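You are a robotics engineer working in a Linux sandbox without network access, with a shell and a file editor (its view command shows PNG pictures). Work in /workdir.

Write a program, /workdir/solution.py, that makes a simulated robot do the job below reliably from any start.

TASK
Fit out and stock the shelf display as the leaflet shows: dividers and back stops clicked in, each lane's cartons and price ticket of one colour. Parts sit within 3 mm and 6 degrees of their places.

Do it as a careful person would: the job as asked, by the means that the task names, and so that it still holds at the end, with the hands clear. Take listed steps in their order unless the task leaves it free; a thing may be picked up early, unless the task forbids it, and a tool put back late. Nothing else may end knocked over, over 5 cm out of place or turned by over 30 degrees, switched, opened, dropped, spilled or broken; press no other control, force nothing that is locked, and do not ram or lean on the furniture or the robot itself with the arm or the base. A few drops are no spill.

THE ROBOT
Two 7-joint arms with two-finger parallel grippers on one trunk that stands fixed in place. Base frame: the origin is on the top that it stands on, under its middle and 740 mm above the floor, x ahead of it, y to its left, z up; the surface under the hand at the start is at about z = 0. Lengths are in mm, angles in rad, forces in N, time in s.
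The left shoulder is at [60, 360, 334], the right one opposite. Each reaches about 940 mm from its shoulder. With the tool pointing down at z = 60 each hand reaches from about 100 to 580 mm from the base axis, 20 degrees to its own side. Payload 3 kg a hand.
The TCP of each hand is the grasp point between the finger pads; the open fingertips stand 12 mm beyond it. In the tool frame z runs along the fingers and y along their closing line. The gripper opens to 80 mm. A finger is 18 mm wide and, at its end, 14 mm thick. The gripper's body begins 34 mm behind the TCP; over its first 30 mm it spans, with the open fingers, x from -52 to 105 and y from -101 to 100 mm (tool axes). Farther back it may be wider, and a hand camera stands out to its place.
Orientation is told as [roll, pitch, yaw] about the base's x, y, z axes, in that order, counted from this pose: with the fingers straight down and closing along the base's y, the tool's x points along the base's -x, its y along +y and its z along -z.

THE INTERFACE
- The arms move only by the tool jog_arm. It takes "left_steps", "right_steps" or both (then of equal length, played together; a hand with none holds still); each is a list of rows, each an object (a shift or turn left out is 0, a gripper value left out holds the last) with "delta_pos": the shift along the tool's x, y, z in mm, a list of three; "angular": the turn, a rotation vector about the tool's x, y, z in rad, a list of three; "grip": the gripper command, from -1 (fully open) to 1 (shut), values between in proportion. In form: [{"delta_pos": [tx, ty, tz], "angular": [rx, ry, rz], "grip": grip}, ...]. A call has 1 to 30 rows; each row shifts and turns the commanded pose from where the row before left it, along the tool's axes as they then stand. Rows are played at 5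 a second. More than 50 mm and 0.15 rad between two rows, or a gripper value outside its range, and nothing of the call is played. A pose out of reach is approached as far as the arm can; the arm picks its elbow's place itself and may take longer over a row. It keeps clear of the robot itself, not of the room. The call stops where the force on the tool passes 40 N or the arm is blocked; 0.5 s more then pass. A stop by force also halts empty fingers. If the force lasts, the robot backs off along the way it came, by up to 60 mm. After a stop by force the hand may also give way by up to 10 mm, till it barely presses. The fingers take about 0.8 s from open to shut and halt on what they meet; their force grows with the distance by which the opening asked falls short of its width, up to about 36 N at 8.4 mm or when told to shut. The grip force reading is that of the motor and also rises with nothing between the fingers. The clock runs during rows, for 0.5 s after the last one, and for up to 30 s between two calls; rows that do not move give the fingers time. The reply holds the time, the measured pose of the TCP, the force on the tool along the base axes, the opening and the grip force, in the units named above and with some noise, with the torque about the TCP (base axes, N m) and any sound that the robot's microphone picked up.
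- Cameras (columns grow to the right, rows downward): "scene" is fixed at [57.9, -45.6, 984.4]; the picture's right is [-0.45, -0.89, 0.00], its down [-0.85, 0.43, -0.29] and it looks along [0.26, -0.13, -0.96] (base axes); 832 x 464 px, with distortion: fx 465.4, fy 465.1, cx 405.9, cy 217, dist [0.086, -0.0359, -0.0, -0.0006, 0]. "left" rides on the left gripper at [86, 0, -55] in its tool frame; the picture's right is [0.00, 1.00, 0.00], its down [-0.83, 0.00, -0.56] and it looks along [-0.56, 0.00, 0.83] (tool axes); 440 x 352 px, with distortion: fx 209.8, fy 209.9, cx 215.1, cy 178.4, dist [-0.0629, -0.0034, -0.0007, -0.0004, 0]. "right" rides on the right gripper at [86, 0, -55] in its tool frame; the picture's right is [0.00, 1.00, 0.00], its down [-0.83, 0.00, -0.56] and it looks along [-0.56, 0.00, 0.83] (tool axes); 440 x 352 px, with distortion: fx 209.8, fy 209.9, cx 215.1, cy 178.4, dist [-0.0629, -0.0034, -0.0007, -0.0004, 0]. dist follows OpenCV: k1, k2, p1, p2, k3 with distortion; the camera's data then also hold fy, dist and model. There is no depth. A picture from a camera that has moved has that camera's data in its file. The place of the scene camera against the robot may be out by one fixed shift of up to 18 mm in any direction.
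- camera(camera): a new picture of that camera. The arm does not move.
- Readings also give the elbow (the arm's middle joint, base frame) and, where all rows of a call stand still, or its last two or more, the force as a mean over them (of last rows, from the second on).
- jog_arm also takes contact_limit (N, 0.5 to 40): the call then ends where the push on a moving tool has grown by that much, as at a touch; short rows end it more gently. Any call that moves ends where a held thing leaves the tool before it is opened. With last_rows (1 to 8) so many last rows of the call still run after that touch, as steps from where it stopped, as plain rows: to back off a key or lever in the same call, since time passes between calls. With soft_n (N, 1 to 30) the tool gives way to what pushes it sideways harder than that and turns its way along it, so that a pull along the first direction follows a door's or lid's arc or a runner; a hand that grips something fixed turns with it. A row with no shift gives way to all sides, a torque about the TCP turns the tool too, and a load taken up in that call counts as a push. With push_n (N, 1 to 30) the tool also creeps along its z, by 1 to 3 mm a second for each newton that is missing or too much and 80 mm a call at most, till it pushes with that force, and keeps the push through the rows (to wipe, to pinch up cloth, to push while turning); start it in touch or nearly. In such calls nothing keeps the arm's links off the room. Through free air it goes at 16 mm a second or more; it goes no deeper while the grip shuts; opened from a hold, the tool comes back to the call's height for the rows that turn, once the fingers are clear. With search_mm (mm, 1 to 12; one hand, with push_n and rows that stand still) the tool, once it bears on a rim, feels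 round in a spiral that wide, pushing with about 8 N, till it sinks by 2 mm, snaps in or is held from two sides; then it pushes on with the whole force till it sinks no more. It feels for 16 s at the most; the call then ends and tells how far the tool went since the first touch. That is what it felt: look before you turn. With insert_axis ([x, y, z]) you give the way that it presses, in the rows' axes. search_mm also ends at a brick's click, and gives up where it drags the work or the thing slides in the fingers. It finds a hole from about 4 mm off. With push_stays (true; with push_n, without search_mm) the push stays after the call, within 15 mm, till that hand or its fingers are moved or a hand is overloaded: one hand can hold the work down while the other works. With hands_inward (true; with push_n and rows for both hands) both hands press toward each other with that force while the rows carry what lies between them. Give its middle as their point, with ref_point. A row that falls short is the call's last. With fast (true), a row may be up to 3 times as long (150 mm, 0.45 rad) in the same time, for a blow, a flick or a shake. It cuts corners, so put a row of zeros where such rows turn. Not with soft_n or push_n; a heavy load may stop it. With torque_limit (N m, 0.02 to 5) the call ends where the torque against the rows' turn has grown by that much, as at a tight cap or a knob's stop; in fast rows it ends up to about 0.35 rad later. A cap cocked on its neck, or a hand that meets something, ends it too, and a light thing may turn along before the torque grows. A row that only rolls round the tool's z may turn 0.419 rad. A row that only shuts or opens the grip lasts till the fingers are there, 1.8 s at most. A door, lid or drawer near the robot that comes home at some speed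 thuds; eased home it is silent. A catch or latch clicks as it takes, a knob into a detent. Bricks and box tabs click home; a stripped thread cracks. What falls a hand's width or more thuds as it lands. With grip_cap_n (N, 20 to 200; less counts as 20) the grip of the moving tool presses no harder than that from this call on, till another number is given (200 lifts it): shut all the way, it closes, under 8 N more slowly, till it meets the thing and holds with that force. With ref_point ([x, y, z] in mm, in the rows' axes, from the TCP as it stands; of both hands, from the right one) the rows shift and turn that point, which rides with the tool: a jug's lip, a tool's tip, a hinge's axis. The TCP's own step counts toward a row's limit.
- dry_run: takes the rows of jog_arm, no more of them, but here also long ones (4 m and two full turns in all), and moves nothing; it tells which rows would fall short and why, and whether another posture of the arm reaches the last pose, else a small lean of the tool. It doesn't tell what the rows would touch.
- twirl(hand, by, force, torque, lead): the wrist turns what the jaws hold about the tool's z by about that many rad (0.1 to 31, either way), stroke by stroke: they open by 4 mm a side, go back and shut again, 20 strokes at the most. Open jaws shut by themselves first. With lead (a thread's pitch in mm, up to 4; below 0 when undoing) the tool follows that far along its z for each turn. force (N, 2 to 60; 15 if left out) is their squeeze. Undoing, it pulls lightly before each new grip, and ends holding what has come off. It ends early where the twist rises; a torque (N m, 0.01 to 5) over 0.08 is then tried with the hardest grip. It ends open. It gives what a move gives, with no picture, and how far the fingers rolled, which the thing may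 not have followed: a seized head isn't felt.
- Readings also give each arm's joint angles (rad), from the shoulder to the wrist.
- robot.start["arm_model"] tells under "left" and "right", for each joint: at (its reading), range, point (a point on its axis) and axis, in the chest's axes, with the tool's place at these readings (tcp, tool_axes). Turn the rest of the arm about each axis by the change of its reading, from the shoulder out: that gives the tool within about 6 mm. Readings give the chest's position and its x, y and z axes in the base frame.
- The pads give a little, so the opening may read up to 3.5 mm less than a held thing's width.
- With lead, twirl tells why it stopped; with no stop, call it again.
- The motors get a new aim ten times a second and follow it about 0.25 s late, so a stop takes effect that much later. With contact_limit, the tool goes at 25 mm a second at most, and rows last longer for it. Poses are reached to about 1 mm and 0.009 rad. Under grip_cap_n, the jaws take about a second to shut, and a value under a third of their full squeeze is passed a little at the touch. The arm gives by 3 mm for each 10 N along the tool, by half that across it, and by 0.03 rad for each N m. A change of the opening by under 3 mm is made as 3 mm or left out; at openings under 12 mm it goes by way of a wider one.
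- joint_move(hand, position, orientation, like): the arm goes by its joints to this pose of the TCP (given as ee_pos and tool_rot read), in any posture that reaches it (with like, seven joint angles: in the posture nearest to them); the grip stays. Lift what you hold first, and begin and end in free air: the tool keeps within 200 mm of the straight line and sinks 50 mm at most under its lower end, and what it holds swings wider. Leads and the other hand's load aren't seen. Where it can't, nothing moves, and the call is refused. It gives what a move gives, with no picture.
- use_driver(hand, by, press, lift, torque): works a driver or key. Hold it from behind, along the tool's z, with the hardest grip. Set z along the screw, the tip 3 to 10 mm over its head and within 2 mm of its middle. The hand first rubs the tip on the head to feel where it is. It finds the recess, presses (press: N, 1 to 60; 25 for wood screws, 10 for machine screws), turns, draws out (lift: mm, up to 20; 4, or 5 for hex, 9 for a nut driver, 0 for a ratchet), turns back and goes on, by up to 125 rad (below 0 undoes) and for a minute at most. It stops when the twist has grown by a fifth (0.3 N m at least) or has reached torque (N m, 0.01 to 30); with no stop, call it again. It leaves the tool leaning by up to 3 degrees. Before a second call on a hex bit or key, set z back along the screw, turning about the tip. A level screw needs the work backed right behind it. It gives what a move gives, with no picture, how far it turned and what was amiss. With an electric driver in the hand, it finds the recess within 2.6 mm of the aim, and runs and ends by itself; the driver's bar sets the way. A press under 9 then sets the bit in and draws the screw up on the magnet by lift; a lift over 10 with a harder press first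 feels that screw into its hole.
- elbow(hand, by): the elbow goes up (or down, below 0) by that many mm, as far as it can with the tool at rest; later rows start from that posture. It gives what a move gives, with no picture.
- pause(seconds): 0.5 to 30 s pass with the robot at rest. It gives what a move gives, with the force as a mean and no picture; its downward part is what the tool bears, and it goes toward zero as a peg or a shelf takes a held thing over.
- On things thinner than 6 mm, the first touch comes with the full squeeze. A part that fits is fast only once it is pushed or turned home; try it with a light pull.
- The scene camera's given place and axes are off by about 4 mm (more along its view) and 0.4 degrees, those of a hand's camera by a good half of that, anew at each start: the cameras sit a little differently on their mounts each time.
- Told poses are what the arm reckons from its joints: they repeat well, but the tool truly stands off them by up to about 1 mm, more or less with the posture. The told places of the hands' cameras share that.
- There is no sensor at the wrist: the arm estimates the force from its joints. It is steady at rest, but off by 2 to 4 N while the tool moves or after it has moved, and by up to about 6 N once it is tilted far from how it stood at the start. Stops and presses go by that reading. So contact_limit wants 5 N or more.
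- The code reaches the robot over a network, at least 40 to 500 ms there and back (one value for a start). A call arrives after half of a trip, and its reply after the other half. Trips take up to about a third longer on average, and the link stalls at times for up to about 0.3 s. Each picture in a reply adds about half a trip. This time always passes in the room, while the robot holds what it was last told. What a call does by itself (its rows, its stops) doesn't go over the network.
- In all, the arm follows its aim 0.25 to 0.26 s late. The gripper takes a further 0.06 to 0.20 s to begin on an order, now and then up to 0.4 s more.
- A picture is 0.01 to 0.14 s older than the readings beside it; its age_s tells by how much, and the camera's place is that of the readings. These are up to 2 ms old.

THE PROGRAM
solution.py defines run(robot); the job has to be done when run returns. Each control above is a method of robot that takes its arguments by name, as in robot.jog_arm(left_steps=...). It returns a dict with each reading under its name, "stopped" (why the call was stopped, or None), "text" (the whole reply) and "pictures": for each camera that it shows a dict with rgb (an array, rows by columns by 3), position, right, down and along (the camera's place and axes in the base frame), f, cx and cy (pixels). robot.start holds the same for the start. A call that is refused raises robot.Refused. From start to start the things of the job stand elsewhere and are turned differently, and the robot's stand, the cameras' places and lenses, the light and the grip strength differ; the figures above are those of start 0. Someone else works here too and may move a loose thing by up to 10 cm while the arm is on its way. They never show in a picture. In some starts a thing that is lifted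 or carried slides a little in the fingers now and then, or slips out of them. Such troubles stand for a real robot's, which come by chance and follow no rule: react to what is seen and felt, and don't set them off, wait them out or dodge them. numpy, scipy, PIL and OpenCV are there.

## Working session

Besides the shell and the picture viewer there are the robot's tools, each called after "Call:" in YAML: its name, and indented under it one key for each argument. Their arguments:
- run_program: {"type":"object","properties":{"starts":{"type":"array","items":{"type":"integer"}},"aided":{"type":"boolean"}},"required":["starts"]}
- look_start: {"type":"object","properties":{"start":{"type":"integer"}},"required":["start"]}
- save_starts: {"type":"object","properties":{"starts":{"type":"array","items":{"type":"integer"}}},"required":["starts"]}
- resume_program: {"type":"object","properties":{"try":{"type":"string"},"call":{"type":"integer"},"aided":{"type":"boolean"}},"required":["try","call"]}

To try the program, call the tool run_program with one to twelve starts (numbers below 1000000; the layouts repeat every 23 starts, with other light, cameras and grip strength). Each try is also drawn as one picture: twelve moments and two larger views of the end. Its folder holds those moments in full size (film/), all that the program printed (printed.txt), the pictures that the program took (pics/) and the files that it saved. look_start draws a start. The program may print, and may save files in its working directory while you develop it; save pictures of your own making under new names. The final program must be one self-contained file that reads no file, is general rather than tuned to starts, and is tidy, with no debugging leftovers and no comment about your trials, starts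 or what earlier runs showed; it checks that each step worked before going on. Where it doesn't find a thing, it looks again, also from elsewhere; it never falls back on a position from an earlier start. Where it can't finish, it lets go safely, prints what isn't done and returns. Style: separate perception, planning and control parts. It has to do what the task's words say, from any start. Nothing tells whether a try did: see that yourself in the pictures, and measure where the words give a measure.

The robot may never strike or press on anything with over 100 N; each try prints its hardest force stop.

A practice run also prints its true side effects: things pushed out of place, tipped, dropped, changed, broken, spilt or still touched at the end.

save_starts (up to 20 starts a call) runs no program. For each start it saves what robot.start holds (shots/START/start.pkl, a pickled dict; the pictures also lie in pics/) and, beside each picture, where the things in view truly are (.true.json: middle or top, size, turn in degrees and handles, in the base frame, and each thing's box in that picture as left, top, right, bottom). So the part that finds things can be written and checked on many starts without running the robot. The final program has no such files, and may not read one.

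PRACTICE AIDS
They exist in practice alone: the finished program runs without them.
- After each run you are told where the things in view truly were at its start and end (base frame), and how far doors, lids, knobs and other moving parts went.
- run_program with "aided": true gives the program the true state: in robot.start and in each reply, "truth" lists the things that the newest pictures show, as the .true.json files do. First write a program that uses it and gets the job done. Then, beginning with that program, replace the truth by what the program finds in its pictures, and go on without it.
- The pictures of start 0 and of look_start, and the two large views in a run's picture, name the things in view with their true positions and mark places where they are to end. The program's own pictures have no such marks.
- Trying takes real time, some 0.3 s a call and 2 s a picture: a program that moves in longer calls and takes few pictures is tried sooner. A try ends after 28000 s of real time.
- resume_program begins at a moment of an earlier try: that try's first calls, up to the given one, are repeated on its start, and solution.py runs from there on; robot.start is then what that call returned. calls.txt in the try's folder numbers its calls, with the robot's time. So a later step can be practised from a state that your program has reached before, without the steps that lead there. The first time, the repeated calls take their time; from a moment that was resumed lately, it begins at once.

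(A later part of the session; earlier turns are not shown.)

```bash
cd /workdir && sed -n 1,33p src/g_routes.py; sed -n 82,240p src/g_routes.py
```

```text
# =============================================================================
# PLANNING: from where a part is to its place, by way of regrasps if need be
# =============================================================================

USUAL_COST = 1.3  # of an access
REGRASP_COST = 4.0
MISHAP_COST = 2.0
STAND_OFF = 70.0  # how far a hand stands back from the other before and after a handover


@dataclass
class Handover:
    """Where a part is passed on in the air, with the postures of the giving hand and of the one that stands off."""
    where: np.ndarray
    giver: np.ndarray
    taker: np.ndarray
    cost: float


@dataclass
class Carry:
    """A part's way from one station to another: in one grasp, from hand to hand, or as the handle of a sliding board."""
    cost: float
    source: Station
    take: Access
    target: Station
    leave: Access
    handover: Handover = None
    slide: list = None


def mishap_cost(part, hand, grasp):
    """What has gone wrong with a part counts against that hand, and most against grasps like the one that it used."""
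    return float(sum(MISHAP_COST * count * (0.3 + 0.7 * (apart(grasp.tool, used.tool)[1] < 0.3))
                     for (side, used), count in part.mishaps.items() if side == hand and count))


def direct_trial(source, target, hand, grasp, backward):
    order = -1 if backward else 1
    ends = [(source, hand, grasp, True), (target, hand, grasp, False)]
    cost = grasp.cost + target.cost + mishap_cost(source.part, hand, grasp)
    cost, found = yield from accesses(cost, ends[::order])
    take, leave = found[::order]
    yield Carry(cost, source, take, target, leave)


def backed(tool, distance):
    return tool @ pose(-distance * Z)


@functools.cache
def handover_room(given, taken):
    """The least gap between two hands that pass a part on in these grasps."""
    giver, taker = (hand_boxes(grasp.width + 14) for grasp in (given, taken))
    return min(min(giver.at(given.tool).gap(taker.at(backed(taken.tool, back))),
                   giver.at(backed(given.tool, back)).gap(taker.at(taken.tool))) for back in (0, 15, 35, STAND_OFF))


def find_handover(place, kind, hand, given, taken):
    """A handover from `hand` to the other, low over the bench, with both tools slanting down toward the part."""
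    obstacles = place.room(TALLEST_PART)
    ahead, toward = given.tool[:3, 2], taken.tool[:3, 2]
    across = unit(ahead - toward) * (1 if hand == "right" else -1)
    up = -unit(ahead + toward)
    level = np.array([np.cross(across, up), across, up])
    hands = Boxes.joined(hand_boxes(grasp.width + 14).at(grasp.tool) for grasp in (given, taken)) + kind.boxes
    found = []
    for (x, y), yaw, tilt in itertools.product(((400, 0), (400, -120), (330, -50)), (0, 0.5, -0.5), (0, 0.4, -0.4)):
        where = pose((x, y, 0), rot_z(yaw) @ rot_y(tilt) @ level)
        where = shifted(where, (TALLEST_PART + HEADROOM + 10 - hands.at(where).corners()[..., 2].min()) * Z)
        giving, taking = where @ given.tool, where @ taken.tool
        if hands.at(where).gap(obstacles) < 25:
            continue
        givers, first = Space(hand, obstacles, PARKED).rated_postures([backed(giving, STAND_OFF), giving], margin=15)
        if len(givers):
            takers, second = Space(other_hand(hand), obstacles, givers[0]).rated_postures(
                spaced([taking, backed(taking, STAND_OFF)], 35), near_work=True, margin=15)
            if len(takers):
                found.append(Handover(where, givers[0], takers[0], first[0] + second[0]))
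                if found[-1].cost < 2:
                    break
    return min(found, key=lambda handover: handover.cost, default=None)


def passed_trial(place, source, target, hand, given, taken):
    ends = [(source, hand, given, True), (target, other_hand(hand), taken, False)]
    cost = REGRASP_COST + given.cost + taken.cost + target.cost + mishap_cost(source.part, hand, given)
    cost, (take, leave) = yield from accesses(cost + 1.0, ends)
    handover = handover_room(given, taken) > 6 and find_handover(place, source.part.kind, hand, given, taken)
    if handover:
        yield cost + handover.cost / 2 - 1.0
        yield Carry(cost + handover.cost / 2 - 1.0, source, take, target, leave, handover)


def best_carry(place, source, targets, limit=np.inf, backward=False, more=()):
    """The cheapest carry to any of the targets. A part that lies may go from hand to hand, which sets it upright."""
    grasps = [grasp for grasp in (*GRASPS[source.part.kind], *more) if (source.where @ grasp.tool)[2, 2] < -0.45]
    trials = [direct_trial(source, target, hand, grasp, backward) for target in targets for grasp in grasps
              for hand in HANDS]
    if not is_upright(source.where):
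        upright = [grasp for grasp in GRASPS[source.part.kind] if grasp.firm and grasp.cost < 1.2]
        trials += [passed_trial(place, source, target, hand, given, taken) for target in targets for given in grasps
                   for taken in upright if is_upright(target.where) and given.tool[:3, 2] @ taken.tool[:3, 2] < 0.3
                   for hand in HANDS]
    return cheapest(trials, limit)


def best_access(station, taking, limit=np.inf, more=()):
    def trial(hand, grasp):
        _, (access,) = yield from accesses(grasp.cost, [(station, hand, grasp, taking)])
        yield access

    return cheapest((trial(hand, grasp) for grasp in (*GRASPS[station.part.kind], *more) for hand in HANDS), limit)


def is_vacant(place, part, where):
    """Whether no other loose part stands where this one would."""
    others = Boxes.joined(other.boxes() for other in place.parts if other is not part and not other.seat)
    return part.kind.boxes.at(where).gap(others) > 0


def seat_stations(place, part, seat):
    return [Station(place, part, place.base @ seat.pose @ like, 0.3 * k, seat, part.kind.rim)
            for k, like in enumerate(part.kind.likenesses) if is_vacant(place, part, place.base @ seat.pose)]


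def bench_spots(place, part, count, away=()):
    """Free spots on the bench with the most room round them, preferring those that both hands reach."""
    spots = grid_of(np.arange(160, place.ahead - 110, 15.0), np.arange(place.right + 120, place.left(), 15.0), [8.0])
    around = place.room()[1:] + place.things([part], fine=False) + FOOT_ROOM
    room = around.distance(spots).min(-1) - part.kind.size[:2].max() / 2
    reach = np.array([np.linalg.norm((spots - SHOULDER[hand])[:, :2], axis=1) for hand in HANDS])
    awkward = (np.maximum(reach - 680, 0) + np.maximum(290 - reach, 0)).clip(0, 150).sum(0)
    merit = np.where(room > 20, np.minimum(room, 70) - 0.3 * awkward, -np.inf)
    for point in away:
        merit[np.linalg.norm((spots - point)[:, :2], axis=1) < 170] = -np.inf
    found = []
    while len(found) < count and merit.max(initial=-np.inf) > -np.inf:
        found.append(spots[merit.argmax(), :2])
        merit[np.linalg.norm(spots[:, :2] - found[-1], axis=1) < 100] = -np.inf
    return found


def bench_stations(place, part, rest, count, away=()):
    """Spots on the bench for a part that is tilted as in the pose `rest`."""
    rest = shifted(rest, -np.append(apply(rest, part.kind.middle)[:2], part.kind.boxes.at(rest).corners()[..., 2].min()))
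    return [Station(place, part, flat_pose(*spot, yaw) @ rest) for spot in bench_spots(place, part, count, away)
            for yaw in np.arange(0, 2 * np.pi / (len(part.kind.likenesses) if is_upright(rest) else 1), np.pi / 4)]


def resting_stations(place, part):
    """Where a part can wait between two carries."""
    kind = part.kind
    lying = [] if is_upright(part.pose) else bench_stations(place, part, kind.rest_of(part.pose), 4)
    if kind in (CARTON, STOP):
        return lying + bench_stations(place, part, np.eye(4), 4)
    clips = [Station(place, part, where @ stand @ like, 1.0, rim=CLIP_HEIGHT) for board, where in place.boards.items()
             for held, stand in board.stands if held.size[:2].min() == kind.size[:2].min() for like in kind.likenesses]
    slots = [Station(place, part, place.base @ seat.pose @ like, rim=TICKET.rim) for seat in place.open_seats(SEATS)
             if kind in (FENCE, TICKET) and seat.kind is TICKET for like in kind.likenesses]
    return lying + [station for station in clips + slots if is_vacant(place, part, station.where)
                    and (part not in place.parts or misplacement(kind, station.where, part.pose)[0] > 10)]


def waypoints(place, part, targets, limit=np.inf):
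    """Ever more resting stations from which a part gets on to the targets: in one carry, then in two."""
    waiting, ends = resting_stations(place, part), list(targets)
    for _ in range(2):
        onward = [(rest, best_carry(place, rest, ends, limit - REGRASP_COST - 2, backward=True)) for rest in waiting]
        waiting = [rest for rest, carry in onward if not carry]
        for rest, carry in onward:
            if carry:
                rest.cost += REGRASP_COST + carry.cost
                ends.append(rest)
        yield ends[len(targets):]


def route(place, part, seat, limit=np.inf):
    """The first carry of a part's cheapest way to its seat, with the cost of the whole way; None if there is none."""
    source, targets = Station(place, part, part.pose), seat_stations(place, part, seat)
    best = best_carry(place, source, targets, limit)
    limit = best.cost if best else limit
    more = [] if best or is_upright(part.pose) else rough_grasps(part)
    if limit > REGRASP_COST + 5 and best_access(source, True, more=more) and any(best_access(end, False) for end in targets):
        for rests in waypoints(place, part, targets, limit):
            best = best_carry(place, source, rests, limit) or more and best_carry(place, source, rests, limit, more=more) or best
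            if best:
                break
    return best
```

```bash
cd /workdir && cat > /tmp/a.py <<'E'
exec(open('/workdir/dev/load.py').read()); exec(open('/workdir/dev/why.py').read())
st=states((31,2)); W=placeof(st[max(k for k in st if k<=683)])
print(W.ahead,W.right,P(W.leaflet))
p=near(W,(583,-353),CARTON); why(W,p,grasps=GRASPS[CARTON]+rough_grasps(p),top=5)
print('gap leaflet',p.boxes().gap(LEAFLET_BOXES.at(W.leaflet)))
st=states((31,12)); W=placeof(st[max(k for k in st if k<=176)])
p=near(W,(440,18),DIVIDER); print(P(W.base),p.middle(),p.boxes().corners()[...,2].min(), apply(inverse(W.base),p.middle())); why(W,p,grasps=GRASPS[DIVIDER]+rough_grasps(p),top=5)
E
OMP_NUM_THREADS=1 python3 /tmp/a.py | cut -c1-220; dev/tx.sh 31 12 160 200 | cut -c1-170; ls runs/031_start12/pics | tail -42 | head -12
```

```text
746.341466283809 -692.0 [522.3 -91.6   0.  -90.6   0. ]
[ 582.8 -353.    17.   -82.9   90. ] {'l:noik-': 322, 'r:noik-': 56, 'r:arm-': 184, 'r:hand-': 82}
  -11 r w50.0 tip[  0. -11.   8.] z[0.   0.77 0.64] x[0.8 0.1] palm room/things/foot [ -9.  80. 227.] fing -5.4 arm 83 (L6 box5 83) q[ 1.4  1.2 -1.1  2.4  2.5  0.8  1.5] False
  -11 r w50.0 tip[  0. -11.   8.] z[0.   0.77 0.64] x[-0.8 -0.1] palm room/things/foot [ -9.  80. 227.] fing -5.4 arm 83 (L6 box5 83) q[ 1.4  1.2 -1.1  2.4  2.5  0.9 -1.6] False
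  -13 r w50.0 tip[ 0. -6.  8.] z[0.   0.77 0.64] x[0.8 0.1] palm room/things/foot [-11.  77. 227.] fing -5.2 arm 81 (L6 box5 81) q[ 1.4  1.3 -1.1  2.4  2.5  0.9  1.5] False
  -13 r w50.0 tip[ 0. -6.  8.] z[0.   0.77 0.64] x[-0.8 -0.1] palm room/things/foot [-11.  77. 227.] fing -5.2 arm 81 (L6 box5 81) q[ 1.4  1.3 -1.1  2.4  2.5  0.9 -1.6] False
  -16 r w50.0 tip[ 0. -0.  8.] z[0.   0.77 0.64] x[0.8 0.1] palm room/things/foot [-14.  75. 227.] fing -4.9 arm 79 (L6 box5 79) q[ 1.4  1.3 -1.1  2.4  2.6  0.9  1.6] False
gap leaflet 13.216922971826449
[366.9 -44.5   0.   77.6   0. ] [415.43  22.07  32.44] -3.8368243210282493 [ 75.44 -33.13  32.44]
[440.1  18.7  34.9  93.5  95.6] {'l:arm-': 2, 'r:arm-': 2}
  -38 l w50 tip[-3. 55. 25.] z[-1.  0.  0.] x[-0.2 -0.9] palm room/things/foot [  6. -36. 213.] fing -2.2 arm -13 (L6 box62 -13) q[-0.2  0.7  0.5  2.5 -1.1 -0.2 -3.6] False
  -38 r w50 tip[-3. 55. 25.] z[-1.  0.  0.] x[-0.2 -0.9] palm room/things/foot [  6. -36. 213.] fing -2.2 arm -13 (L6 box62 -13) q[ 1.8  1.1 -1.   1.8  0.7  1.1 -0.8] False
  -38 l w50 tip[-3. 55. 25.] z[-1.  0.  0.] x[0.2 0.9] palm room/things/foot [  6. -36. 213.] fing -2.2 arm -13 (L6 box62 -13) q[-0.4  1.1  1.2  2.3  1.5 -0.5 -3. ] False
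  -38 r w50 tip[-3. 55. 25.] z[-1.  0.  0.] x[0.2 0.9] palm room/things/foot [  6. -36. 213.] fing -2.2 arm -13 (L6 box62 -13) q[ 1.3  0.8 -0.4  1.8  0.   1.  -3.6] False
 161 352.6 shut 6.9 33.2 [-0.8 -0.2 1.] 
 165 361.9 SETBACK the right arm was stopped (right hand): the held thing left the tool; the commanded pose is now the measured one
 165 361.9 SETBACK the divider slipped out of the fingers
 165 361.9 LOOK AGAIN [315 199 208.] ['divider']
 176 383.3 UPDATE 3 [315 199 208.]
 176 383.3 base [1.5 1 0.3 0 0 0.1] m0.64 n2619
 176 383.3 rack [-0.9 0 0.3 0 0 0.2] m0.74 n350
 176 383.3 tray [-0.1 -0.4 -0 0 0 0.] m0.64 n274
 176 383.3 CHANGED divider [440.1 18.7 34.9 93.5 95.6] | true [-55.4 -99.1 -0.4] dyaw -15 tilt 0/96
 176 383.3 SEARCH []
 187 421.0 UPDATE 3 [415 22 32.]
 187 421.0 base [-0.5 -0 -0.4 0 0 -0.1] m0.76 n3731
 187 421.0 rack [0.1 0.2 -0.1 0 0 0.1] m0.75 n225
 187 421.0 tray [0.1 1.2 -0.1 0 0 0.1] m0.69 n628
 187 421.0 CARRY back stop [327 -226.6 8 -90.3 0.] -> [319.4 -102.1 7 77.6 0.] seat cost 2.1
 take left c0.3 w4 o18.0 tip[0 -15 42.] lean0 n2 h140 q[0.8 0.4 0.4 1.8 -0.2 0.9 -0.3]
 leave left c1.6 w4 o18.0 tip[0 -15 42.] lean0 n2 h140 q[-0.2 0.4 1.3 2.2 -0.5 0.9 -3.5]
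 191 432.1 locate5 back stop [327 -226.6] [0.6 -0.4 0 0 0 0.4] m0.62 n186 t1.0 v1 
 191 432.1 locate5 back stop [327 -226.6] [0.6 -0.4 0 0 0 0.4] m0.62 n186 t1.0 v1 
 193 439.2 locate3 back stop [326.6 -227.1] [0.5 0.1 0 0 0 0.4] m0.57 n182 t1.0 v1 
 193 439.2 locate3 back stop [326.6 -227.1] [0.3 0.1 0 0 0 0.3] m0.59 n368 t1.0 v2 
 197 445.5 shut 3.2 33.2 [0.6 -0.8 1.2] 
167_right.json
167_right.png
169_right.json
169_right.png
179_right.json
179_right.png
186_right.json
186_right.png
188_right.json
188_right.png
204_left.json
204_left.png
```

```bash
cd /workdir && ls runs/031_start12/pics | grep png | tr '\n' ' ' | cut -c400-1000; python3 - <<'E'
import cv2,numpy as np,glob
f=sorted(glob.glob('/workdir/runs/031_start12/pics/*.png'))
print(len(f))
E
grep -c . runs/031_start12/trace.txt; cat runs/031_start12/pics/167_right.json | cut -c1-300
```

```text
169_right.png 179_right.png 186_right.png 188_right.png 204_left.png 208_left.png 210_left.png 215_left.png 219_left.png 222_left.png 227_left.png 229_left.png 243_left.png 246_left.png 257_left.png 264_left.png 267_left.png 281_left.png 284_left.png 295_left.png 
49
122
{"position": [282.5, 6.5, 269.8], "right": [0.2131, 0.977, -0.0023], "down": [0.8075, -0.1747, 0.5635], "along": [0.5501, -0.1219, -0.8262], "f": 209.8, "cx": 215.1, "cy": 178.4, "fy": 209.9, "dist": [-0.0629, -0.0034, -0.0007, -0.0004, 0], "model": "radial", "age_s": 0.075}
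```

```bash
cd /workdir && python3 - <<'E'
import cv2,numpy as np,glob,json
f=sorted(glob.glob('/workdir/runs/031_start12/pics/*.png'))
print([x.split('/')[-1][:5] for x in f])
ims=[cv2.imread(x) for x in f if 140<int(x.split('/')[-1][:3])<190][-6:]
cv2.imwrite('/tmp/v.png',np.vstack([np.hstack(ims[:3]),np.hstack(ims[3:6])]))
E
```

```text
['000_l', '000_r', '000_s', '011_l', '013_l', '016_l', '018_l', '024_r', '026_r', '029_r', '031_r', '039_r', '042_r', '058_r', '061_r', '072_r', '080_r', '083_r', '097_r', '100_r', '110_r', '117_r', '119_r', '132_r', '139_l', '143_l', '151_r', '154_r', '167_r', '169_r', '179_r', '186_r', '188_r', '204_l', '208_l', '210_l', '215_l', '219_l', '222_l', '227_l', '229_l', '243_l', '246_l', '257_l', '264_l', '267_l', '281_l', '284_l', '295_l']
```

View /tmp/v.png

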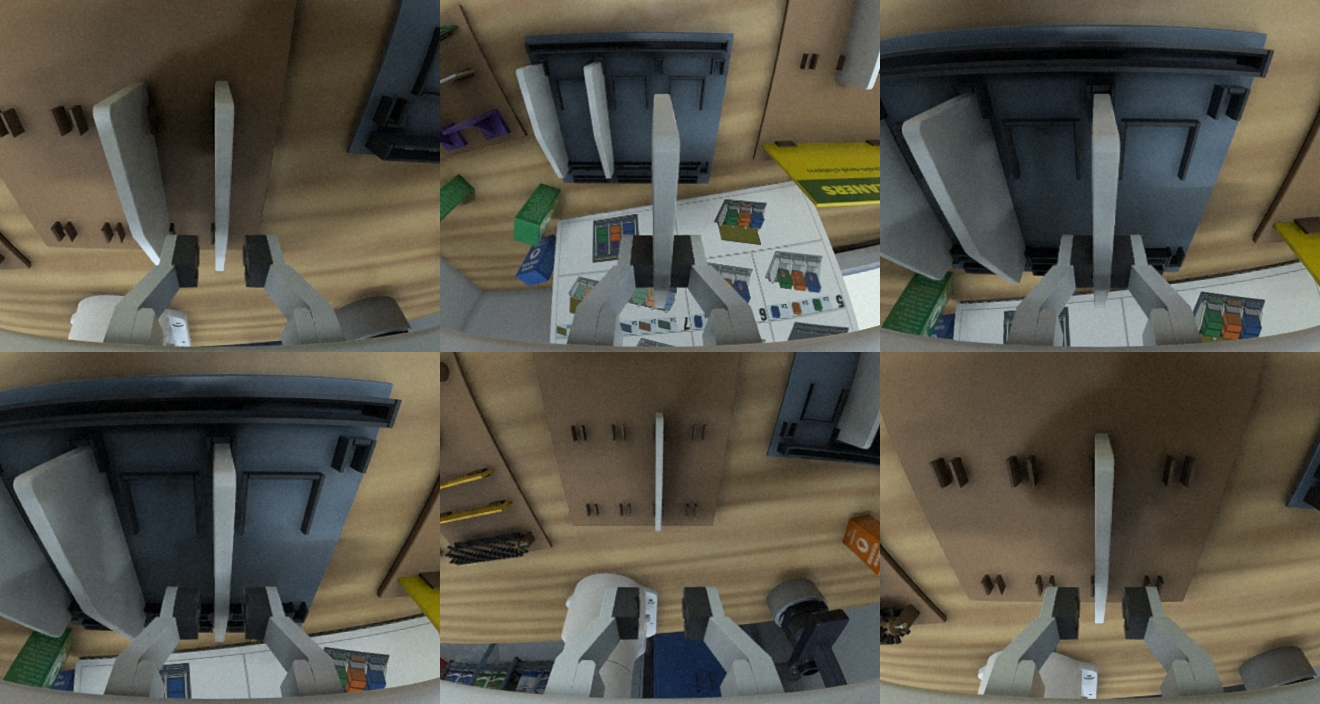

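```bash
cd /workdir && python3 - <<'E'
import cv2,numpy as np,glob,json
f=sorted(glob.glob('/workdir/runs/031_start12/pics/*.png'))
ims=[cv2.imread(x) for x in f if 200<int(x.split('/')[-1][:3])][:6]
cv2.imwrite('/tmp/v.png',np.vstack([np.hstack(ims[:3]),np.hstack(ims[3:6])]))
E
```

```text
(no output)
```

View /tmp/v.png

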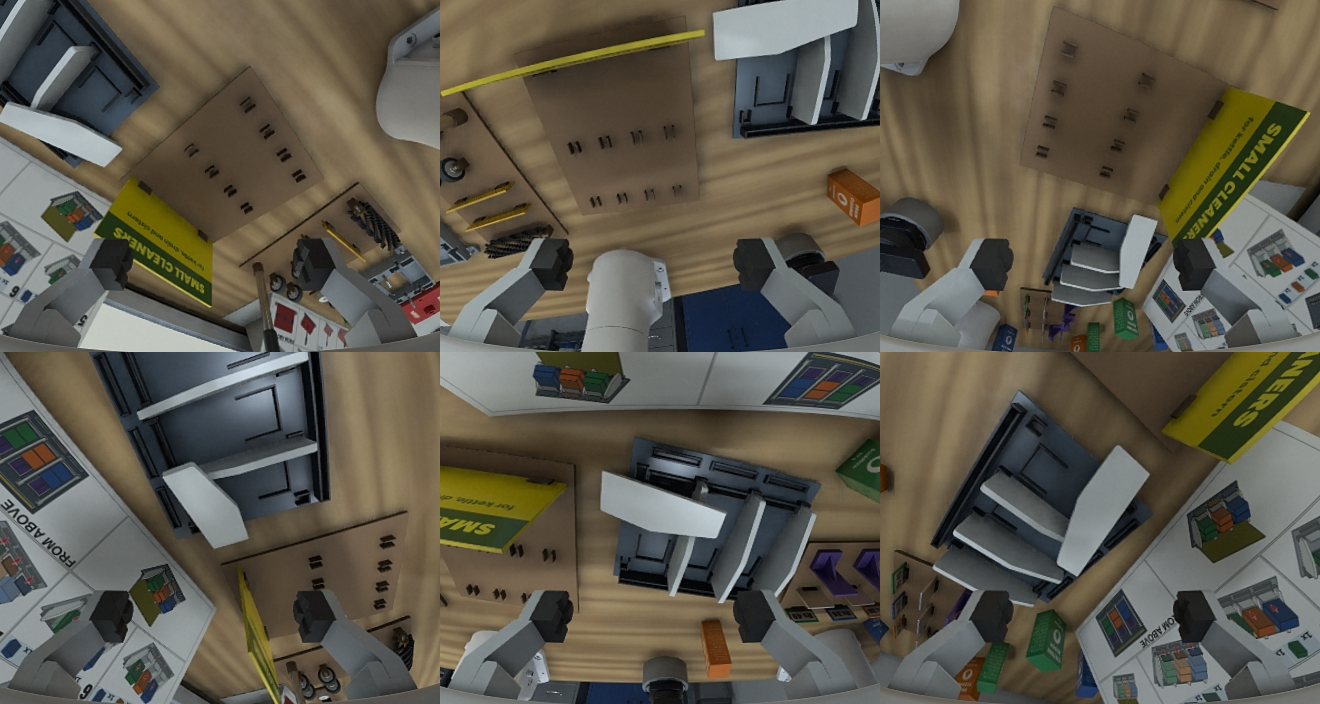

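```bash
cd /workdir && python3 - <<'E'
exec(open('dev/sub.py').read())
sub('g_grasps.py',
'''    corners = kind.boxes.corners().reshape(-1, 3) - kind.middle
''','''    points = np.vstack([kind.skin[0], *kind.boxes.corners()]) - kind.middle
''',
'''            top, bottom, reach = (corners @ toward).min(), (corners @ toward).max(), (corners @ across).max()
            depths = {min(top + depth, bottom - floor - TIP_ROOM) for depth in (6, 11, 17, 26) for floor in (0, BOARD)}
            for share in both_ways(0, 0.4, 0.8):
''','''            bottom, reach = (points @ toward).max(), (points @ across).max()
            for share in both_ways(0, 0.4, 0.8):
                top = (points @ toward)[np.abs(points @ across - share * reach) < 9].min(initial=bottom)
                depths = {min(top + depth, bottom - floor - TIP_ROOM) for depth in (6, 11, 17, 26) for floor in (0, BOARD)}
''')
E
cat > /tmp/a.py <<'E'
exec(open('/workdir/dev/load.py').read()); exec(open('/workdir/dev/why.py').read())
st=states((31,12)); W=placeof(st[max(k for k in st if k<=176)])
p=near(W,(440,18),DIVIDER); why(W,p,grasps=GRASPS[DIVIDER]+rough_grasps(p),top=3)
t=time.time(); c=next_carry(W,W.open_seats(STEPS[0])); print(time.time()-t, c and (c.cost,P(c.target.where),c.handover is not None))
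E
OMP_NUM_THREADS=1 python3 /tmp/a.py | cut -c1-220
cat > dev/mcdrop.py <<'E'
exec(open('/workdir/dev/load.py').read()); exec(open('/workdir/dev/why.py').read())
def sample(n,kind,rng):
    step={CARTON:3,STOP:1,DIVIDER:0,FENCE:2,TICKET:5}[kind]
    W=layout(n)
    for k in range(step): W=filled(W,STEPS[k])
    W=filled(W,STEPS[step][:rng.integers(3)]); seat=W.open_seats(STEPS[step])[0]
    p=W.candidates(seat)[0]; m=p.middle(); goal=(W.base@seat.pose)[:3,3]
    for other in W.candidates(seat)[1:]: other.colour=[c for c in kind.colours if c!=p.colour][0] if len(kind.colours)>1 else other.colour
    for _ in range(200):
        xy=(m+(goal-m)*max(rng.uniform(-.6,.6),0))[:2]+rng.normal(0,45,2); rest=kind.rests[1+rng.integers(len(kind.rests)-1)]
        fl=W.floor_at((*xy,0))
        if fl is None: continue
        T=flat_pose(*xy,rng.uniform(0,6.28),fl)@rest
        if kind.boxes.at(shifted(T,Z)).gap(W.room()[1:]+W.things([p])+TRUNK)>0.3 and min(np.linalg.norm(xy-SHOULDER[h][:2]) for h in HANDS)>115:
            p.pose=T; return W,p,seat
if __name__=='__main__' and len(sys.argv)>1:
  out=[]
  for n in range(int(sys.argv[1]),23,2):
    for kind,cnt in ((CARTON,10),(STOP,4)):
        for k in range(cnt):
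            s=sample(n,kind,np.random.default_rng(100*n+k))
            if not s: continue
            W,p,seat=s; more=rough_grasps(p)
            a=best_access(Station(W,p,p.pose),True,more=more)
            b=a or best_access(Station(W.without([q for q in W.parts if q.is_loose() and q is not p]),p,p.pose),True,more=more)
            out.append((kind.name,bool(a),bool(b)))
            if not b: print(n,k,kind.name,p.middle().round(),P(p.pose)[3],'leaflet %.0f'%p.boxes().gap(LEAFLET_BOXES.at(W.leaflet)),'wall %.0f'%p.boxes().gap(W.room()[1:3]),'foot %.0f'%p.boxes().gap(FOOT_ROOM),'things %.0f'%p.boxes().gap(W.things([p])),flush=True)
  print(Counter(out))
E
export OMP_NUM_THREADS=1; time (timeout 500 python3 dev/mcdrop.py 0 > /tmp/m0.txt & sleep 2; timeout 500 python3 dev/mcdrop.py 1 > /tmp/m1.txt; wait); cat /tmp/m0.txt /tmp/m1.txt
```

```text
[440.1  18.7  34.9  93.5  95.6] {'l:arm-': 70, 'r:arm-': 70, 'l:ACC': 7, 'r:ACC': 7, 'l:hand-': 25, 'r:hand-': 25}
  109 l w50.0 tip[-2.  1. 25.] z[-0.99  0.11  0.  ] x[-0.2 -0.9] palm room/things/foot [ 29.  12. 224.] fing 9.9 arm 28 (L6 box62 28) q[-0.   0.6  0.5  2.5 -0.9 -0.1 -3.6] 1.2
  109 r w50.0 tip[-2.  1. 25.] z[-0.99  0.11  0.  ] x[-0.2 -0.9] palm room/things/foot [ 29.  12. 224.] fing 9.9 arm 28 (L6 box62 28) q[ 1.7  0.8 -0.8  2.1  0.5  0.8 -0.8] 1.0
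  107 l w50.0 tip[-2.  1. 25.] z[-0.9   0.44  0.  ] x[-0.1 -1. ] palm room/things/foot [ 30.   9. 218.] fing 12.6 arm 78 (L6 box62 78) q[ 1.6  0.6 -0.7  2.4  1.   0.4  1.5] 2.7
0.21880507469177246 (np.float64(3.2262585646467086), array([199.7,  49.6,  38.7,  93.5,  95.6]), False)
2 3 carton [ 684. -408.   17.] -27.0 leaflet 54 wall 22 foot 471 things 91
2 0 back stop [ 234. -387.   11.] -179.6 leaflet 268 wall 264 foot 38 things -0
8 8 carton [ 107. -244.   17.] 90.6 leaflet 318 wall 498 foot -12 things 51
8 1 back stop [ 276. -375.    3.] 88.9 leaflet 164 wall 383 foot 72 things 1
10 7 carton [  77. -517.   17.] -100.1 leaflet 401 wall 225 foot 21 things 59
12 6 carton [ 126. -504.   17.] -1.1 leaflet 423 wall 34 foot 8 things 60
16 1 carton [ 146. -475.   25.] 91.4 leaflet 399 wall 67 foot -2 things 17
16 7 carton [ 257. -496.   25.] -16.0 leaflet 331 wall 46 foot 85 things 30
20 4 carton [ 445. -519.   17.] -174.7 leaflet 15 wall 241 foot 263 things 9
20 8 carton [ 465. -478.   25.] 91.6 leaflet 11 wall 221 foot 267 things 30
Counter({('carton', True, True): 109, ('back stop', True, True): 41, ('carton', False, False): 8, ('back stop', False, True): 5, ('carton', False, True): 3, ('back stop', False, False): 2})
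3 2 carton [ 33. -96.  25.] 48.6 leaflet 398 wall 446 foot 10 things 102
3 4 carton [132.  -6.  17.] 19.5 leaflet 299 wall 535 foot 18 things 33
3 7 carton [118.  18.  17.] 34.9 leaflet 313 wall 560 foot 2 things 55
3 1 back stop [ 203. -274.   26.] -41.8 leaflet 290 wall 272 foot 30 things -0
5 4 carton [ 663. -576.   17.] -34.5 leaflet 237 wall 30 foot 487 things 189
5 7 carton [ 657. -421.   17.] 4.0 leaflet 82 wall 30 foot 445 things 189
5 0 back stop [ 256. -632.    3.] 125.8 leaflet 387 wall 26 foot 196 things 48
7 9 carton [  74. -231.   17.] 63.9 leaflet 382 wall 411 foot -5 things 71
7 0 back stop [ 283. -213.   25.] 114.7 leaflet 176 wall 409 foot 143 things 0
11 4 carton [477.  -8.  17.] 176.2 leaflet 21 wall 212 foot 350 things 30
11 7 carton [ 476. -215.   25.] 92.7 leaflet 30 wall 214 foot 287 things 30
19 1 carton [  83. -478.   25.] 46.7 leaflet 420 wall 168 foot -17 things 61
19 3 carton [ 113. -513.   25.] -69.2 leaflet 410 wall 132 foot 19 things 32
19 4 carton [ 107. -511.   17.] -168.4 leaflet 415 wall 135 foot 12 things 37
19 8 carton [  52. -491.   17.] -178.3 leaflet 454 wall 155 foot -13 things 92
Counter({('carton', True, True): 88, ('back stop', True, True): 37, ('carton', False, False): 12, ('carton', False, True): 10, ('back stop', False, True): 4, ('back stop', False, False): 3})
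real	1m46.588s
user	2m52.794s
sys	0m0.745s
```

```bash
cd /workdir && dev/tx.sh 31 19 222 297 | cut -c1-175; dev/tx.sh 31 15 60 84 | cut -c1-150; grep -A3 "review.*carton\|  ins" runs/031_start2/trace.txt | grep -B2 "review.*carton" | grep ins | head -8 | cut -c1-120
```

```text
 224 413.2 review back stop* [338 -206.] [0.1 0 0 0 0 0.4] m0.41 n187 t1.0 v1 
 226 418.2 CARRY back stop [338.7 -270.4 25 -28.3 90.] -> [450.5 48.5 17 -135 90.] rest cost 11.6
 take left c0.5 w6 o20.0 tip[12 5 3.] lean0 n2 h140 q[0.9 0.6 0.3 1.5 -0.2 1 -2.4]
 leave left c0.4 w6 o20.0 tip[12 5 3.] lean0 n2 h140 q[0.7 0 -0 2.4 0 0.7 1.5]
 230 431.7 locate5 back stop [338.7 -270.4] [1.1 0 2 0 -4 -0.] m0.39 n201 t1.0 v1 
 230 431.7 locate5 back stop [338.7 -270.4] [1.1 0 2 0 -4 -0.] m0.39 n201 t1.0 v1 
 232 438.4 locate3 back stop [338.8 -272.7] [2.8 0 -1.2 0 -6.1 -0.] m0.33 n191 t0.9 v1 
 232 438.4 locate3 back stop [338.8 -272.7] [0.5 0 -0.2 0 -2.5 -0.] m0.30 n431 t0.9 v2 
 235 442.2 jog [349.1 -281.8 49.6] [1.9 0.8 5.3] row 3 (left hand): touch 
 236 444.0 SETBACK the fingers missed the back stop
 238 455.9 LOOK AGAIN [323 -297 25.] []
 243 528.7 PRINT refused 243 joint_move it found no way there; nothing moved [0 -0.9 0 2 0 1.2 0.]
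 252 546.2 UPDATE 3 [323 -297 25.]
 252 546.2 base [0.6 0.3 0.1 0 0 0.1] m0.67 n4456
 252 546.2 rack [0 0 0 0 0 0.] m0.75 n51
 252 546.2 tray [-0.6 -0.1 0.5 0 0 0.] m0.69 n1389
 252 546.2 review back stop [339.2 -272.2] [-3.8 -4.2 -1.9 -11.4 7.3 7.7] m0.57 n713 t1.0 v3 
 252 546.2 CHANGED back stop [337.1 -268.5 20.8 -26.7 78.2] 
 252 546.2 CARRY green carton [413.3 -342 0 90.3 0.] -> [430 84 0 90.3 0.] rest cost 1.2
 take left c0.8 w50 o64.0 tip[0 0 54.] lean0 n2 h140 q[1 1 0.3 0.8 -0.3 1.4 -1.9]
 leave left c0.3 w50 o64.0 tip[0 0 54.] lean0 n2 h140 q[0.4 -0.1 0.2 2.5 0 0.8 -2.5]
 260 589.0 locate5 green carton [413.3 -342.] [-0.3 0.7 0 0 0 -0.1] m0.54 n150 t0.9 v1 | true [1.4 0.4 0.] dyaw -0 tilt 0/0
 260 589.0 locate5 green carton [413.3 -342.] [-0.3 0.7 0 0 0 -0.1] m0.54 n150 t0.9 v1 | true [1.4 0.4 0.] dyaw -0 tilt 0/0
 262 595.5 locate3 green carton [412.6 -342.4] [0 0.2 0 0 0 0.] m0.69 n122 t1.0 v1 | true [1.6 0.3 0.] dyaw -0 tilt 0/0
 262 595.5 locate3 green carton [412.6 -342.4] [0 0.1 0 0 0 0.1] m0.61 n272 t1.0 v2 | true [1.5 0.3 0.] dyaw -0 tilt 0/0
 267 602.1 shut 49.0 20.3 [0.5 1.2 2.4] 
 274 613.7 held [0 0.3 0.3 0.5 0.3 -0.] [0.64, 0.65, 0.48, 0.4] | true [1.2 0.9 -0.3] dyaw -0 tilt 1/0
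 277 622.1 held [-0.3 0.1 0.2 0 0.2 -0.] [0.63, 0.63, 0.55, 0.43] | true [1.9 1.3 0.7] dyaw -0 tilt 0/0
 279 624.1 ins [-0.1 0 1.9] [0.8 0.7 2.] 
 280 625.4 ins [-0.1 -0.3 -0.2] [1.4 0.5 4.2] row 4 (left hand): touch 
 282 626.4 review green carton [430 84.] [-0.1 0.4 0 0 0 -0.2] m0.62 n150 t1.0 v1 | true [1.4 1.1 0.] dyaw -0 tilt 0/0
 284 631.9 CARRY back stop [337.1 -268.5 20.8 -26.7 78.2] -> [480.5 -26.5 17 -135 90.] rest cost 16.2
 take left c1.0 w36 o43.0 tip[0 4 3.] lean19 n2 h140 q[0.6 0.8 0.9 1.4 -0.9 1.4 -0.4]
 leave left c2.8 w36 o50.0 tip[0 4 3.] lean30 n2 h140 q[-0.3 0.3 0.9 2.4 -1 0.1 -2.4]
 289 650.1 locate5 back stop [337.1 -268.5] [0.2 0.1 -0.5 0 0.3 0.1] m0.51 n155 t1.0 v1 
 289 650.1 locate5 back stop [337.1 -268.5] [0.2 0.1 -0.5 0 0.3 0.1] m0.51 n155 t1.0 v1 
 291 656.1 locate3 back stop [337.5 -268.1] [0.2 -0.2 0.9 0.1 0.6 0.1] m0.43 n195 t0.9 v1 
 291 656.1 locate3 back stop [337.5 -268.1] [0.2 -0.1 0.2 0 0.2 0.] m0.46 n343 t0.9 v2 
 297 663.5 shut 35.3 34.6 [2.2 1.9 1.5] 
 63 130.8 base [-0.7 0.4 -1 0 0 0.1] m0.74 n984
 66 139.4 base None m0.07 n461
 66 139.4 SETBACK the base is not seen where it was
 68 144.5 LOOK AGAIN [305 -340 0.] []
 82 163.3 UPDATE 3 [305 -340 0.]
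 82 163.3 base None m0.03 n3891
 82 163.3 FIND base [370.2 -365.4 0 -89 0.] m0.11 n430
 82 163.3 rack [0.3 -0.3 0 0 0 0.1] m0.70 n1407
 82 163.3 tray [-0.3 0.1 0.3 0 0 -0.1] m0.63 n825
 82 163.3 CARRY divider [165.4 -36.8 8 -89.3 0.] -> [368.4 -266.5 7 -89 0.] seat cost 1.5
 take left c1.1 w7 o21.0 tip[0 9 31.] lean0 n2 h140 q[0.8 -0.2 0.5 2.6 0.2 0.7 -2.]
 leave left c0.4 w7 o21.0 tip[0 9 31.] lean0 n2 h140 q[1 0.6 0.2 1.5 -0.1 1 -2.]
 462 1069.7    ins [-0.1  0.9  0.9] [0.1 0.8 3. ]   
 463 1071.2    ins [-0.3  0.8 -0.8] [0.5 0.3 3.8]  row 4 (right hand): touch 
 500 1138.8    ins [-0.2  0.5  1.1] [ 2.2  1.9 -0.7]   
 501 1140.4    ins [ 0.4  0.7 -0.2] [1.1 1.  2.1]  row 4 (left hand): touch 
 535 1203.4    ins [0.6 0.1 1.3] [ 2.7 -0.6  1.2]   
 536 1204.7    ins [0.3 0.  0.1] [ 2.  -0.6  2.4]  row 3 (right hand): touch 
 580 1298.1    ins [0.7 0.4 1.8] [ 1.2  1.6 -2. ]   
 581 1299.7    ins [ 1.1  0.5 -0.7] [ 0.7  1.6 -0.7]  row 4 (left hand): touch 
```

```bash
cd /workdir && grep -n "def skin" -A16 src/a_geometry.py; grep -n "def spaced" -A10 src/a_geometry.py; grep -n "def is_upright" -A3 src/*.py; python3 - <<'E'
exec(open('dev/sub.py').read())
sub('g_grasps.py',
'''@dataclass
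class Access:''','''def touches(part):
    """Grasps of no width, in which the shut fingers bear on the middle of a part's top."""
    points = apply(part.pose, part.kind.skin[0])
    top = points[points[:, 2] > points[:, 2].max() - 1]
    spot = top[np.linalg.norm(top - top.mean(0), axis=1).argmin()]
    return [Grasp(inverse(part.pose) @ pose(spot + 9 * np.sin(abs(lean)) * Z, rot_z(yaw) @ rot_y(lean) @ TOOL_DOWN)
                  @ pose(-FINGER_REACH * Z), 0.0, 0.0, abs(lean), False)
            for yaw in np.arange(12) * np.pi / 6 for lean in both_ways(0, 0.4, 0.8)]


@dataclass
class Access:''')
sub('g_tasks.py',
'''        if carry := carry_away(place, part, [part.middle()]) or clearing_carry(place, part, [part.middle()], carry_away):
            return carry
    return None
''','''        spot = [part.middle()]
        if carry := carry_away(place, part, spot) or clearing_carry(place, part, spot, carry_away) or raking(place, part):
            return carry
    return None


def raking(place, part):
    """A carry that draws a lying part along, with the fingertips on its top, to where it can be gripped."""
    around, lifted, ends = place.room()[1:] + place.things([part]) + FOOT_ROOM, shifted(part.pose, Z), []
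    room = min(part.kind.boxes.at(lifted).gap(around), 3.0) - 0.5
    for heading in np.arange(16) * np.pi / 8 if part.moves < MOST_MOVES and not is_upright(part.pose) else ():
        for length in (30, 60, 90, 130):
            shift = length * rot_z(heading) @ X
            if Boxes.joined(map(part.kind.boxes.at, spaced([lifted, shifted(lifted, shift)], 10))).gap(around) < room:
                break
            end = Station(place, part, shifted(part.pose, shift))
            if access := best_access(end, True, 7.0):
                end.cost = access.cost + length / 100
                ends.append(end)
    return best_carry(place, Station(place, part, part.pose), ends, more=touches(part))
''')
sub('k_handler.py',
'''    def carry(self, carry):
''','''    def perform(self, carry):
        (self.drag if carry.slide else self.carry if carry.take.grasp.width else self.rake)(carry)

    def carry(self, carry):
''',
'''    def leave(self, station, access):
''','''    def rake(self, carry):
        """Draws a part over the bench with the shut fingers bearing on it."""
        part, hand, tools = carry.source.part, carry.take.hand, carry.take.tools
        shift = carry.target.where[:3, 3] - carry.source.where[:3, 3]
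        part.moves += 1
        self._arrive(carry.take)
        tools = moved_along(tools, self._locate(part, [self.arms.look(hand)], 5.0) @ carry.take.grasp.tool)
        self.rig.set_fingers(hand, 0)
        self._come_down(hand, tools[:-1] + [shifted(tools[-1], 6 * Z)], carry.source)
        self.rig.jog(hand, shifted(tools[-1], -6 * Z), step=2, contact_limit=TOUCH)
        bearing = shifted(self.rig.aim[hand], -2 * Z)
        if self.rig.jog(hand, bearing, shifted(bearing, shift), step=4, contact_limit=3 * TOUCH):
            self.way_down[hand] = carry.leave.tools
        part.pose = shifted(part.pose, (self.rig.tool(hand) - bearing)[:3, 3] * (1, 1, 0))
        self.withdraw()
        self.rig.set_fingers(hand, FULL_OPENING)
        self._locate(part, [self.arms.look(hand)], 8.0)

    def leave(self, station, access):
''')
sub('l_job.py','self.attempt(self.handler.drag if carry.slide else self.handler.carry, carry)','self.attempt(self.handler.perform, carry)')
sub('dev/trace.py',"_wrap(Handler,'drag',before=_carry)","_wrap(Handler,'drag',before=_carry); _wrap(Handler,'rake',before=_carry)")
E
cat > dev/mcrake.py <<'E'
a=sys_argv=__import__('sys').argv[:]; __import__('sys').argv[1:]=[]
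exec(open('/workdir/dev/mcdrop.py').read())
import re
for l in open(f'/tmp/m{a[1]}.txt'):
    m=re.match(r'(\d+) (\d+) (carton|back stop)',l)
    if not m: continue
    n,k=int(m[1]),int(m[2]); W,p,seat=sample(n,KINDS[m[3]],np.random.default_rng(100*n+k)); t=time.time()
    c=raking(W,p); print(l.strip()[:70],'| %.0fs'%(time.time()-t),c and (c.take.hand,round(float(c.cost),1),(c.target.where-c.source.where)[:2,3].round(),round(c.take.grasp.cost,1)),flush=True)
E
export OMP_NUM_THREADS=1; (timeout 500 python3 dev/mcrake.py 0 > /tmp/r0.txt 2>&1 & sleep 2; timeout 500 python3 dev/mcrake.py 1 > /tmp/r1.txt 2>&1; wait); cat /tmp/r0.txt /tmp/r1.txt
```

```text
165:    def skin(self, step):
166-        """Points spread over the boxes' faces, and for each its outward normal times the area that it stands for."""
167-        points, areas = [], []
168-        for middle, half, axes in zip(self.middle, self.half, self.axes):
169-            counts = np.ceil(2 * half / step)
170-            ticks = [((np.arange(n) + 0.5) * 2 / n - 1) * h for n, h in zip(counts, half)]
171-            for k, side in itertools.product(range(3), (-1, 1)):
172-                face = grid_of(*ticks[:k], [side * half[k]], *ticks[k + 1:])
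173-                points.append(middle + face @ axes.T)
174-                areas.append(np.tile(side * axes[:, k] * 4 * half.prod() / half[k] / len(face), (len(face), 1)))
175-        return np.vstack(points), np.vstack(areas)
176-
177-    def distance(self, points):
178-        """Signed distance of each point from each box: shape (..., boxes)."""
179-        points = np.asarray(points, np.float32)
180-        flat, offsets = points.reshape(-1, 3), np.einsum("ki,kij->jk", self.middle, self.axes).astype(np.float32)
181-        x, y, z = (np.abs(flat @ self.axes[:, :, k].T.astype(np.float32) - offsets[k]) - self.half[:, k].astype(np.float32)
110:def spaced(poses, step):
111-    """The poses along a chain of straight lines, at most `step` mm and 0.1 rad apart."""
112-    chain = [poses[0]]
113-    for goal in poses[1:]:
114-        distance, angle = apart(chain[-1], goal)
115-        count = max(1, int(np.ceil(max(distance / step, angle / 0.1))))
116-        chain += [between(chain[-1], goal, (k + 1) / count) for k in range(count)]
117-    return chain
118-
119-
120-def grid_of(*values):
src/a_geometry.py:87:def is_upright(a):
src/a_geometry.py-88-    return a[2, 2] > 0.9
src/a_geometry.py-89-
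src/a_geometry.py-90-
2 3 carton [ 684. -408.   17.] -27.0 leaflet 54 wall 22 foot 471 thing | 2s ('right', 4.4, array([-30.,   0.]), 0.8)
2 0 back stop [ 234. -387.   11.] -179.6 leaflet 268 wall 264 foot 38  | 0s None
8 8 carton [ 107. -244.   17.] 90.6 leaflet 318 wall 498 foot -12 thin | 2s ('left', 6.4, array([21., 21.]), 0.8)
8 1 back stop [ 276. -375.    3.] 88.9 leaflet 164 wall 383 foot 72 th | 0s None
10 7 carton [  77. -517.   17.] -100.1 leaflet 401 wall 225 foot 21 th | 7s ('right', 6.9, array([-130.,    0.]), 0.8)
12 6 carton [ 126. -504.   17.] -1.1 leaflet 423 wall 34 foot 8 things | 0s None
16 1 carton [ 146. -475.   25.] 91.4 leaflet 399 wall 67 foot -2 thing | 5s None
16 7 carton [ 257. -496.   25.] -16.0 leaflet 331 wall 46 foot 85 thin | 2s ('right', 7.3, array([-42.,  42.]), 0.8)
20 4 carton [ 445. -519.   17.] -174.7 leaflet 15 wall 241 foot 263 th | 0s ('right', 4.5, array([  0., 130.]), 0)
20 8 carton [ 465. -478.   25.] 91.6 leaflet 11 wall 221 foot 267 thin | 0s ('right', 3.6, array([-34.,  83.]), 0)
3 2 carton [ 33. -96.  25.] 48.6 leaflet 398 wall 446 foot 10 things 1 | 1s ('left', 6.3, array([120., -50.]), 0.8)
3 4 carton [132.  -6.  17.] 19.5 leaflet 299 wall 535 foot 18 things 3 | 1s ('left', 3.2, array([-11., -28.]), 0.4)
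3 7 carton [118.  18.  17.] 34.9 leaflet 313 wall 560 foot 2 things 55 | 1s ('left', 5.1, array([34., 83.]), 0.4)
3 1 back stop [ 203. -274.   26.] -41.8 leaflet 290 wall 272 foot 30 t | 0s None
5 4 carton [ 663. -576.   17.] -34.5 leaflet 237 wall 30 foot 487 thin | 2s ('right', 3.7, array([-50., 120.]), 0.4)
5 7 carton [ 657. -421.   17.] 4.0 leaflet 82 wall 30 foot 445 things  | 2s ('right', 2.7, array([-60.,   0.]), 0)
5 0 back stop [ 256. -632.    3.] 125.8 leaflet 387 wall 26 foot 196 t | 12s ('right', 8.1, array([11., 28.]), 0.4)
7 9 carton [  74. -231.   17.] 63.9 leaflet 382 wall 411 foot -5 thing | 1s None
7 0 back stop [ 283. -213.   25.] 114.7 leaflet 176 wall 409 foot 143  | 0s None
11 4 carton [477.  -8.  17.] 176.2 leaflet 21 wall 212 foot 350 things | 0s ('left', 2.6, array([-34., -83.]), 0)
11 7 carton [ 476. -215.   25.] 92.7 leaflet 30 wall 214 foot 287 thin | 1s ('left', 1.7, array([-21., -21.]), 0)
19 1 carton [  83. -478.   25.] 46.7 leaflet 420 wall 168 foot -17 thi | 6s None
19 3 carton [ 113. -513.   25.] -69.2 leaflet 410 wall 132 foot 19 thi | 0s None
19 4 carton [ 107. -511.   17.] -168.4 leaflet 415 wall 135 foot 12 th | 1s None
19 8 carton [  52. -491.   17.] -178.3 leaflet 454 wall 155 foot -13 t | 1s None
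```

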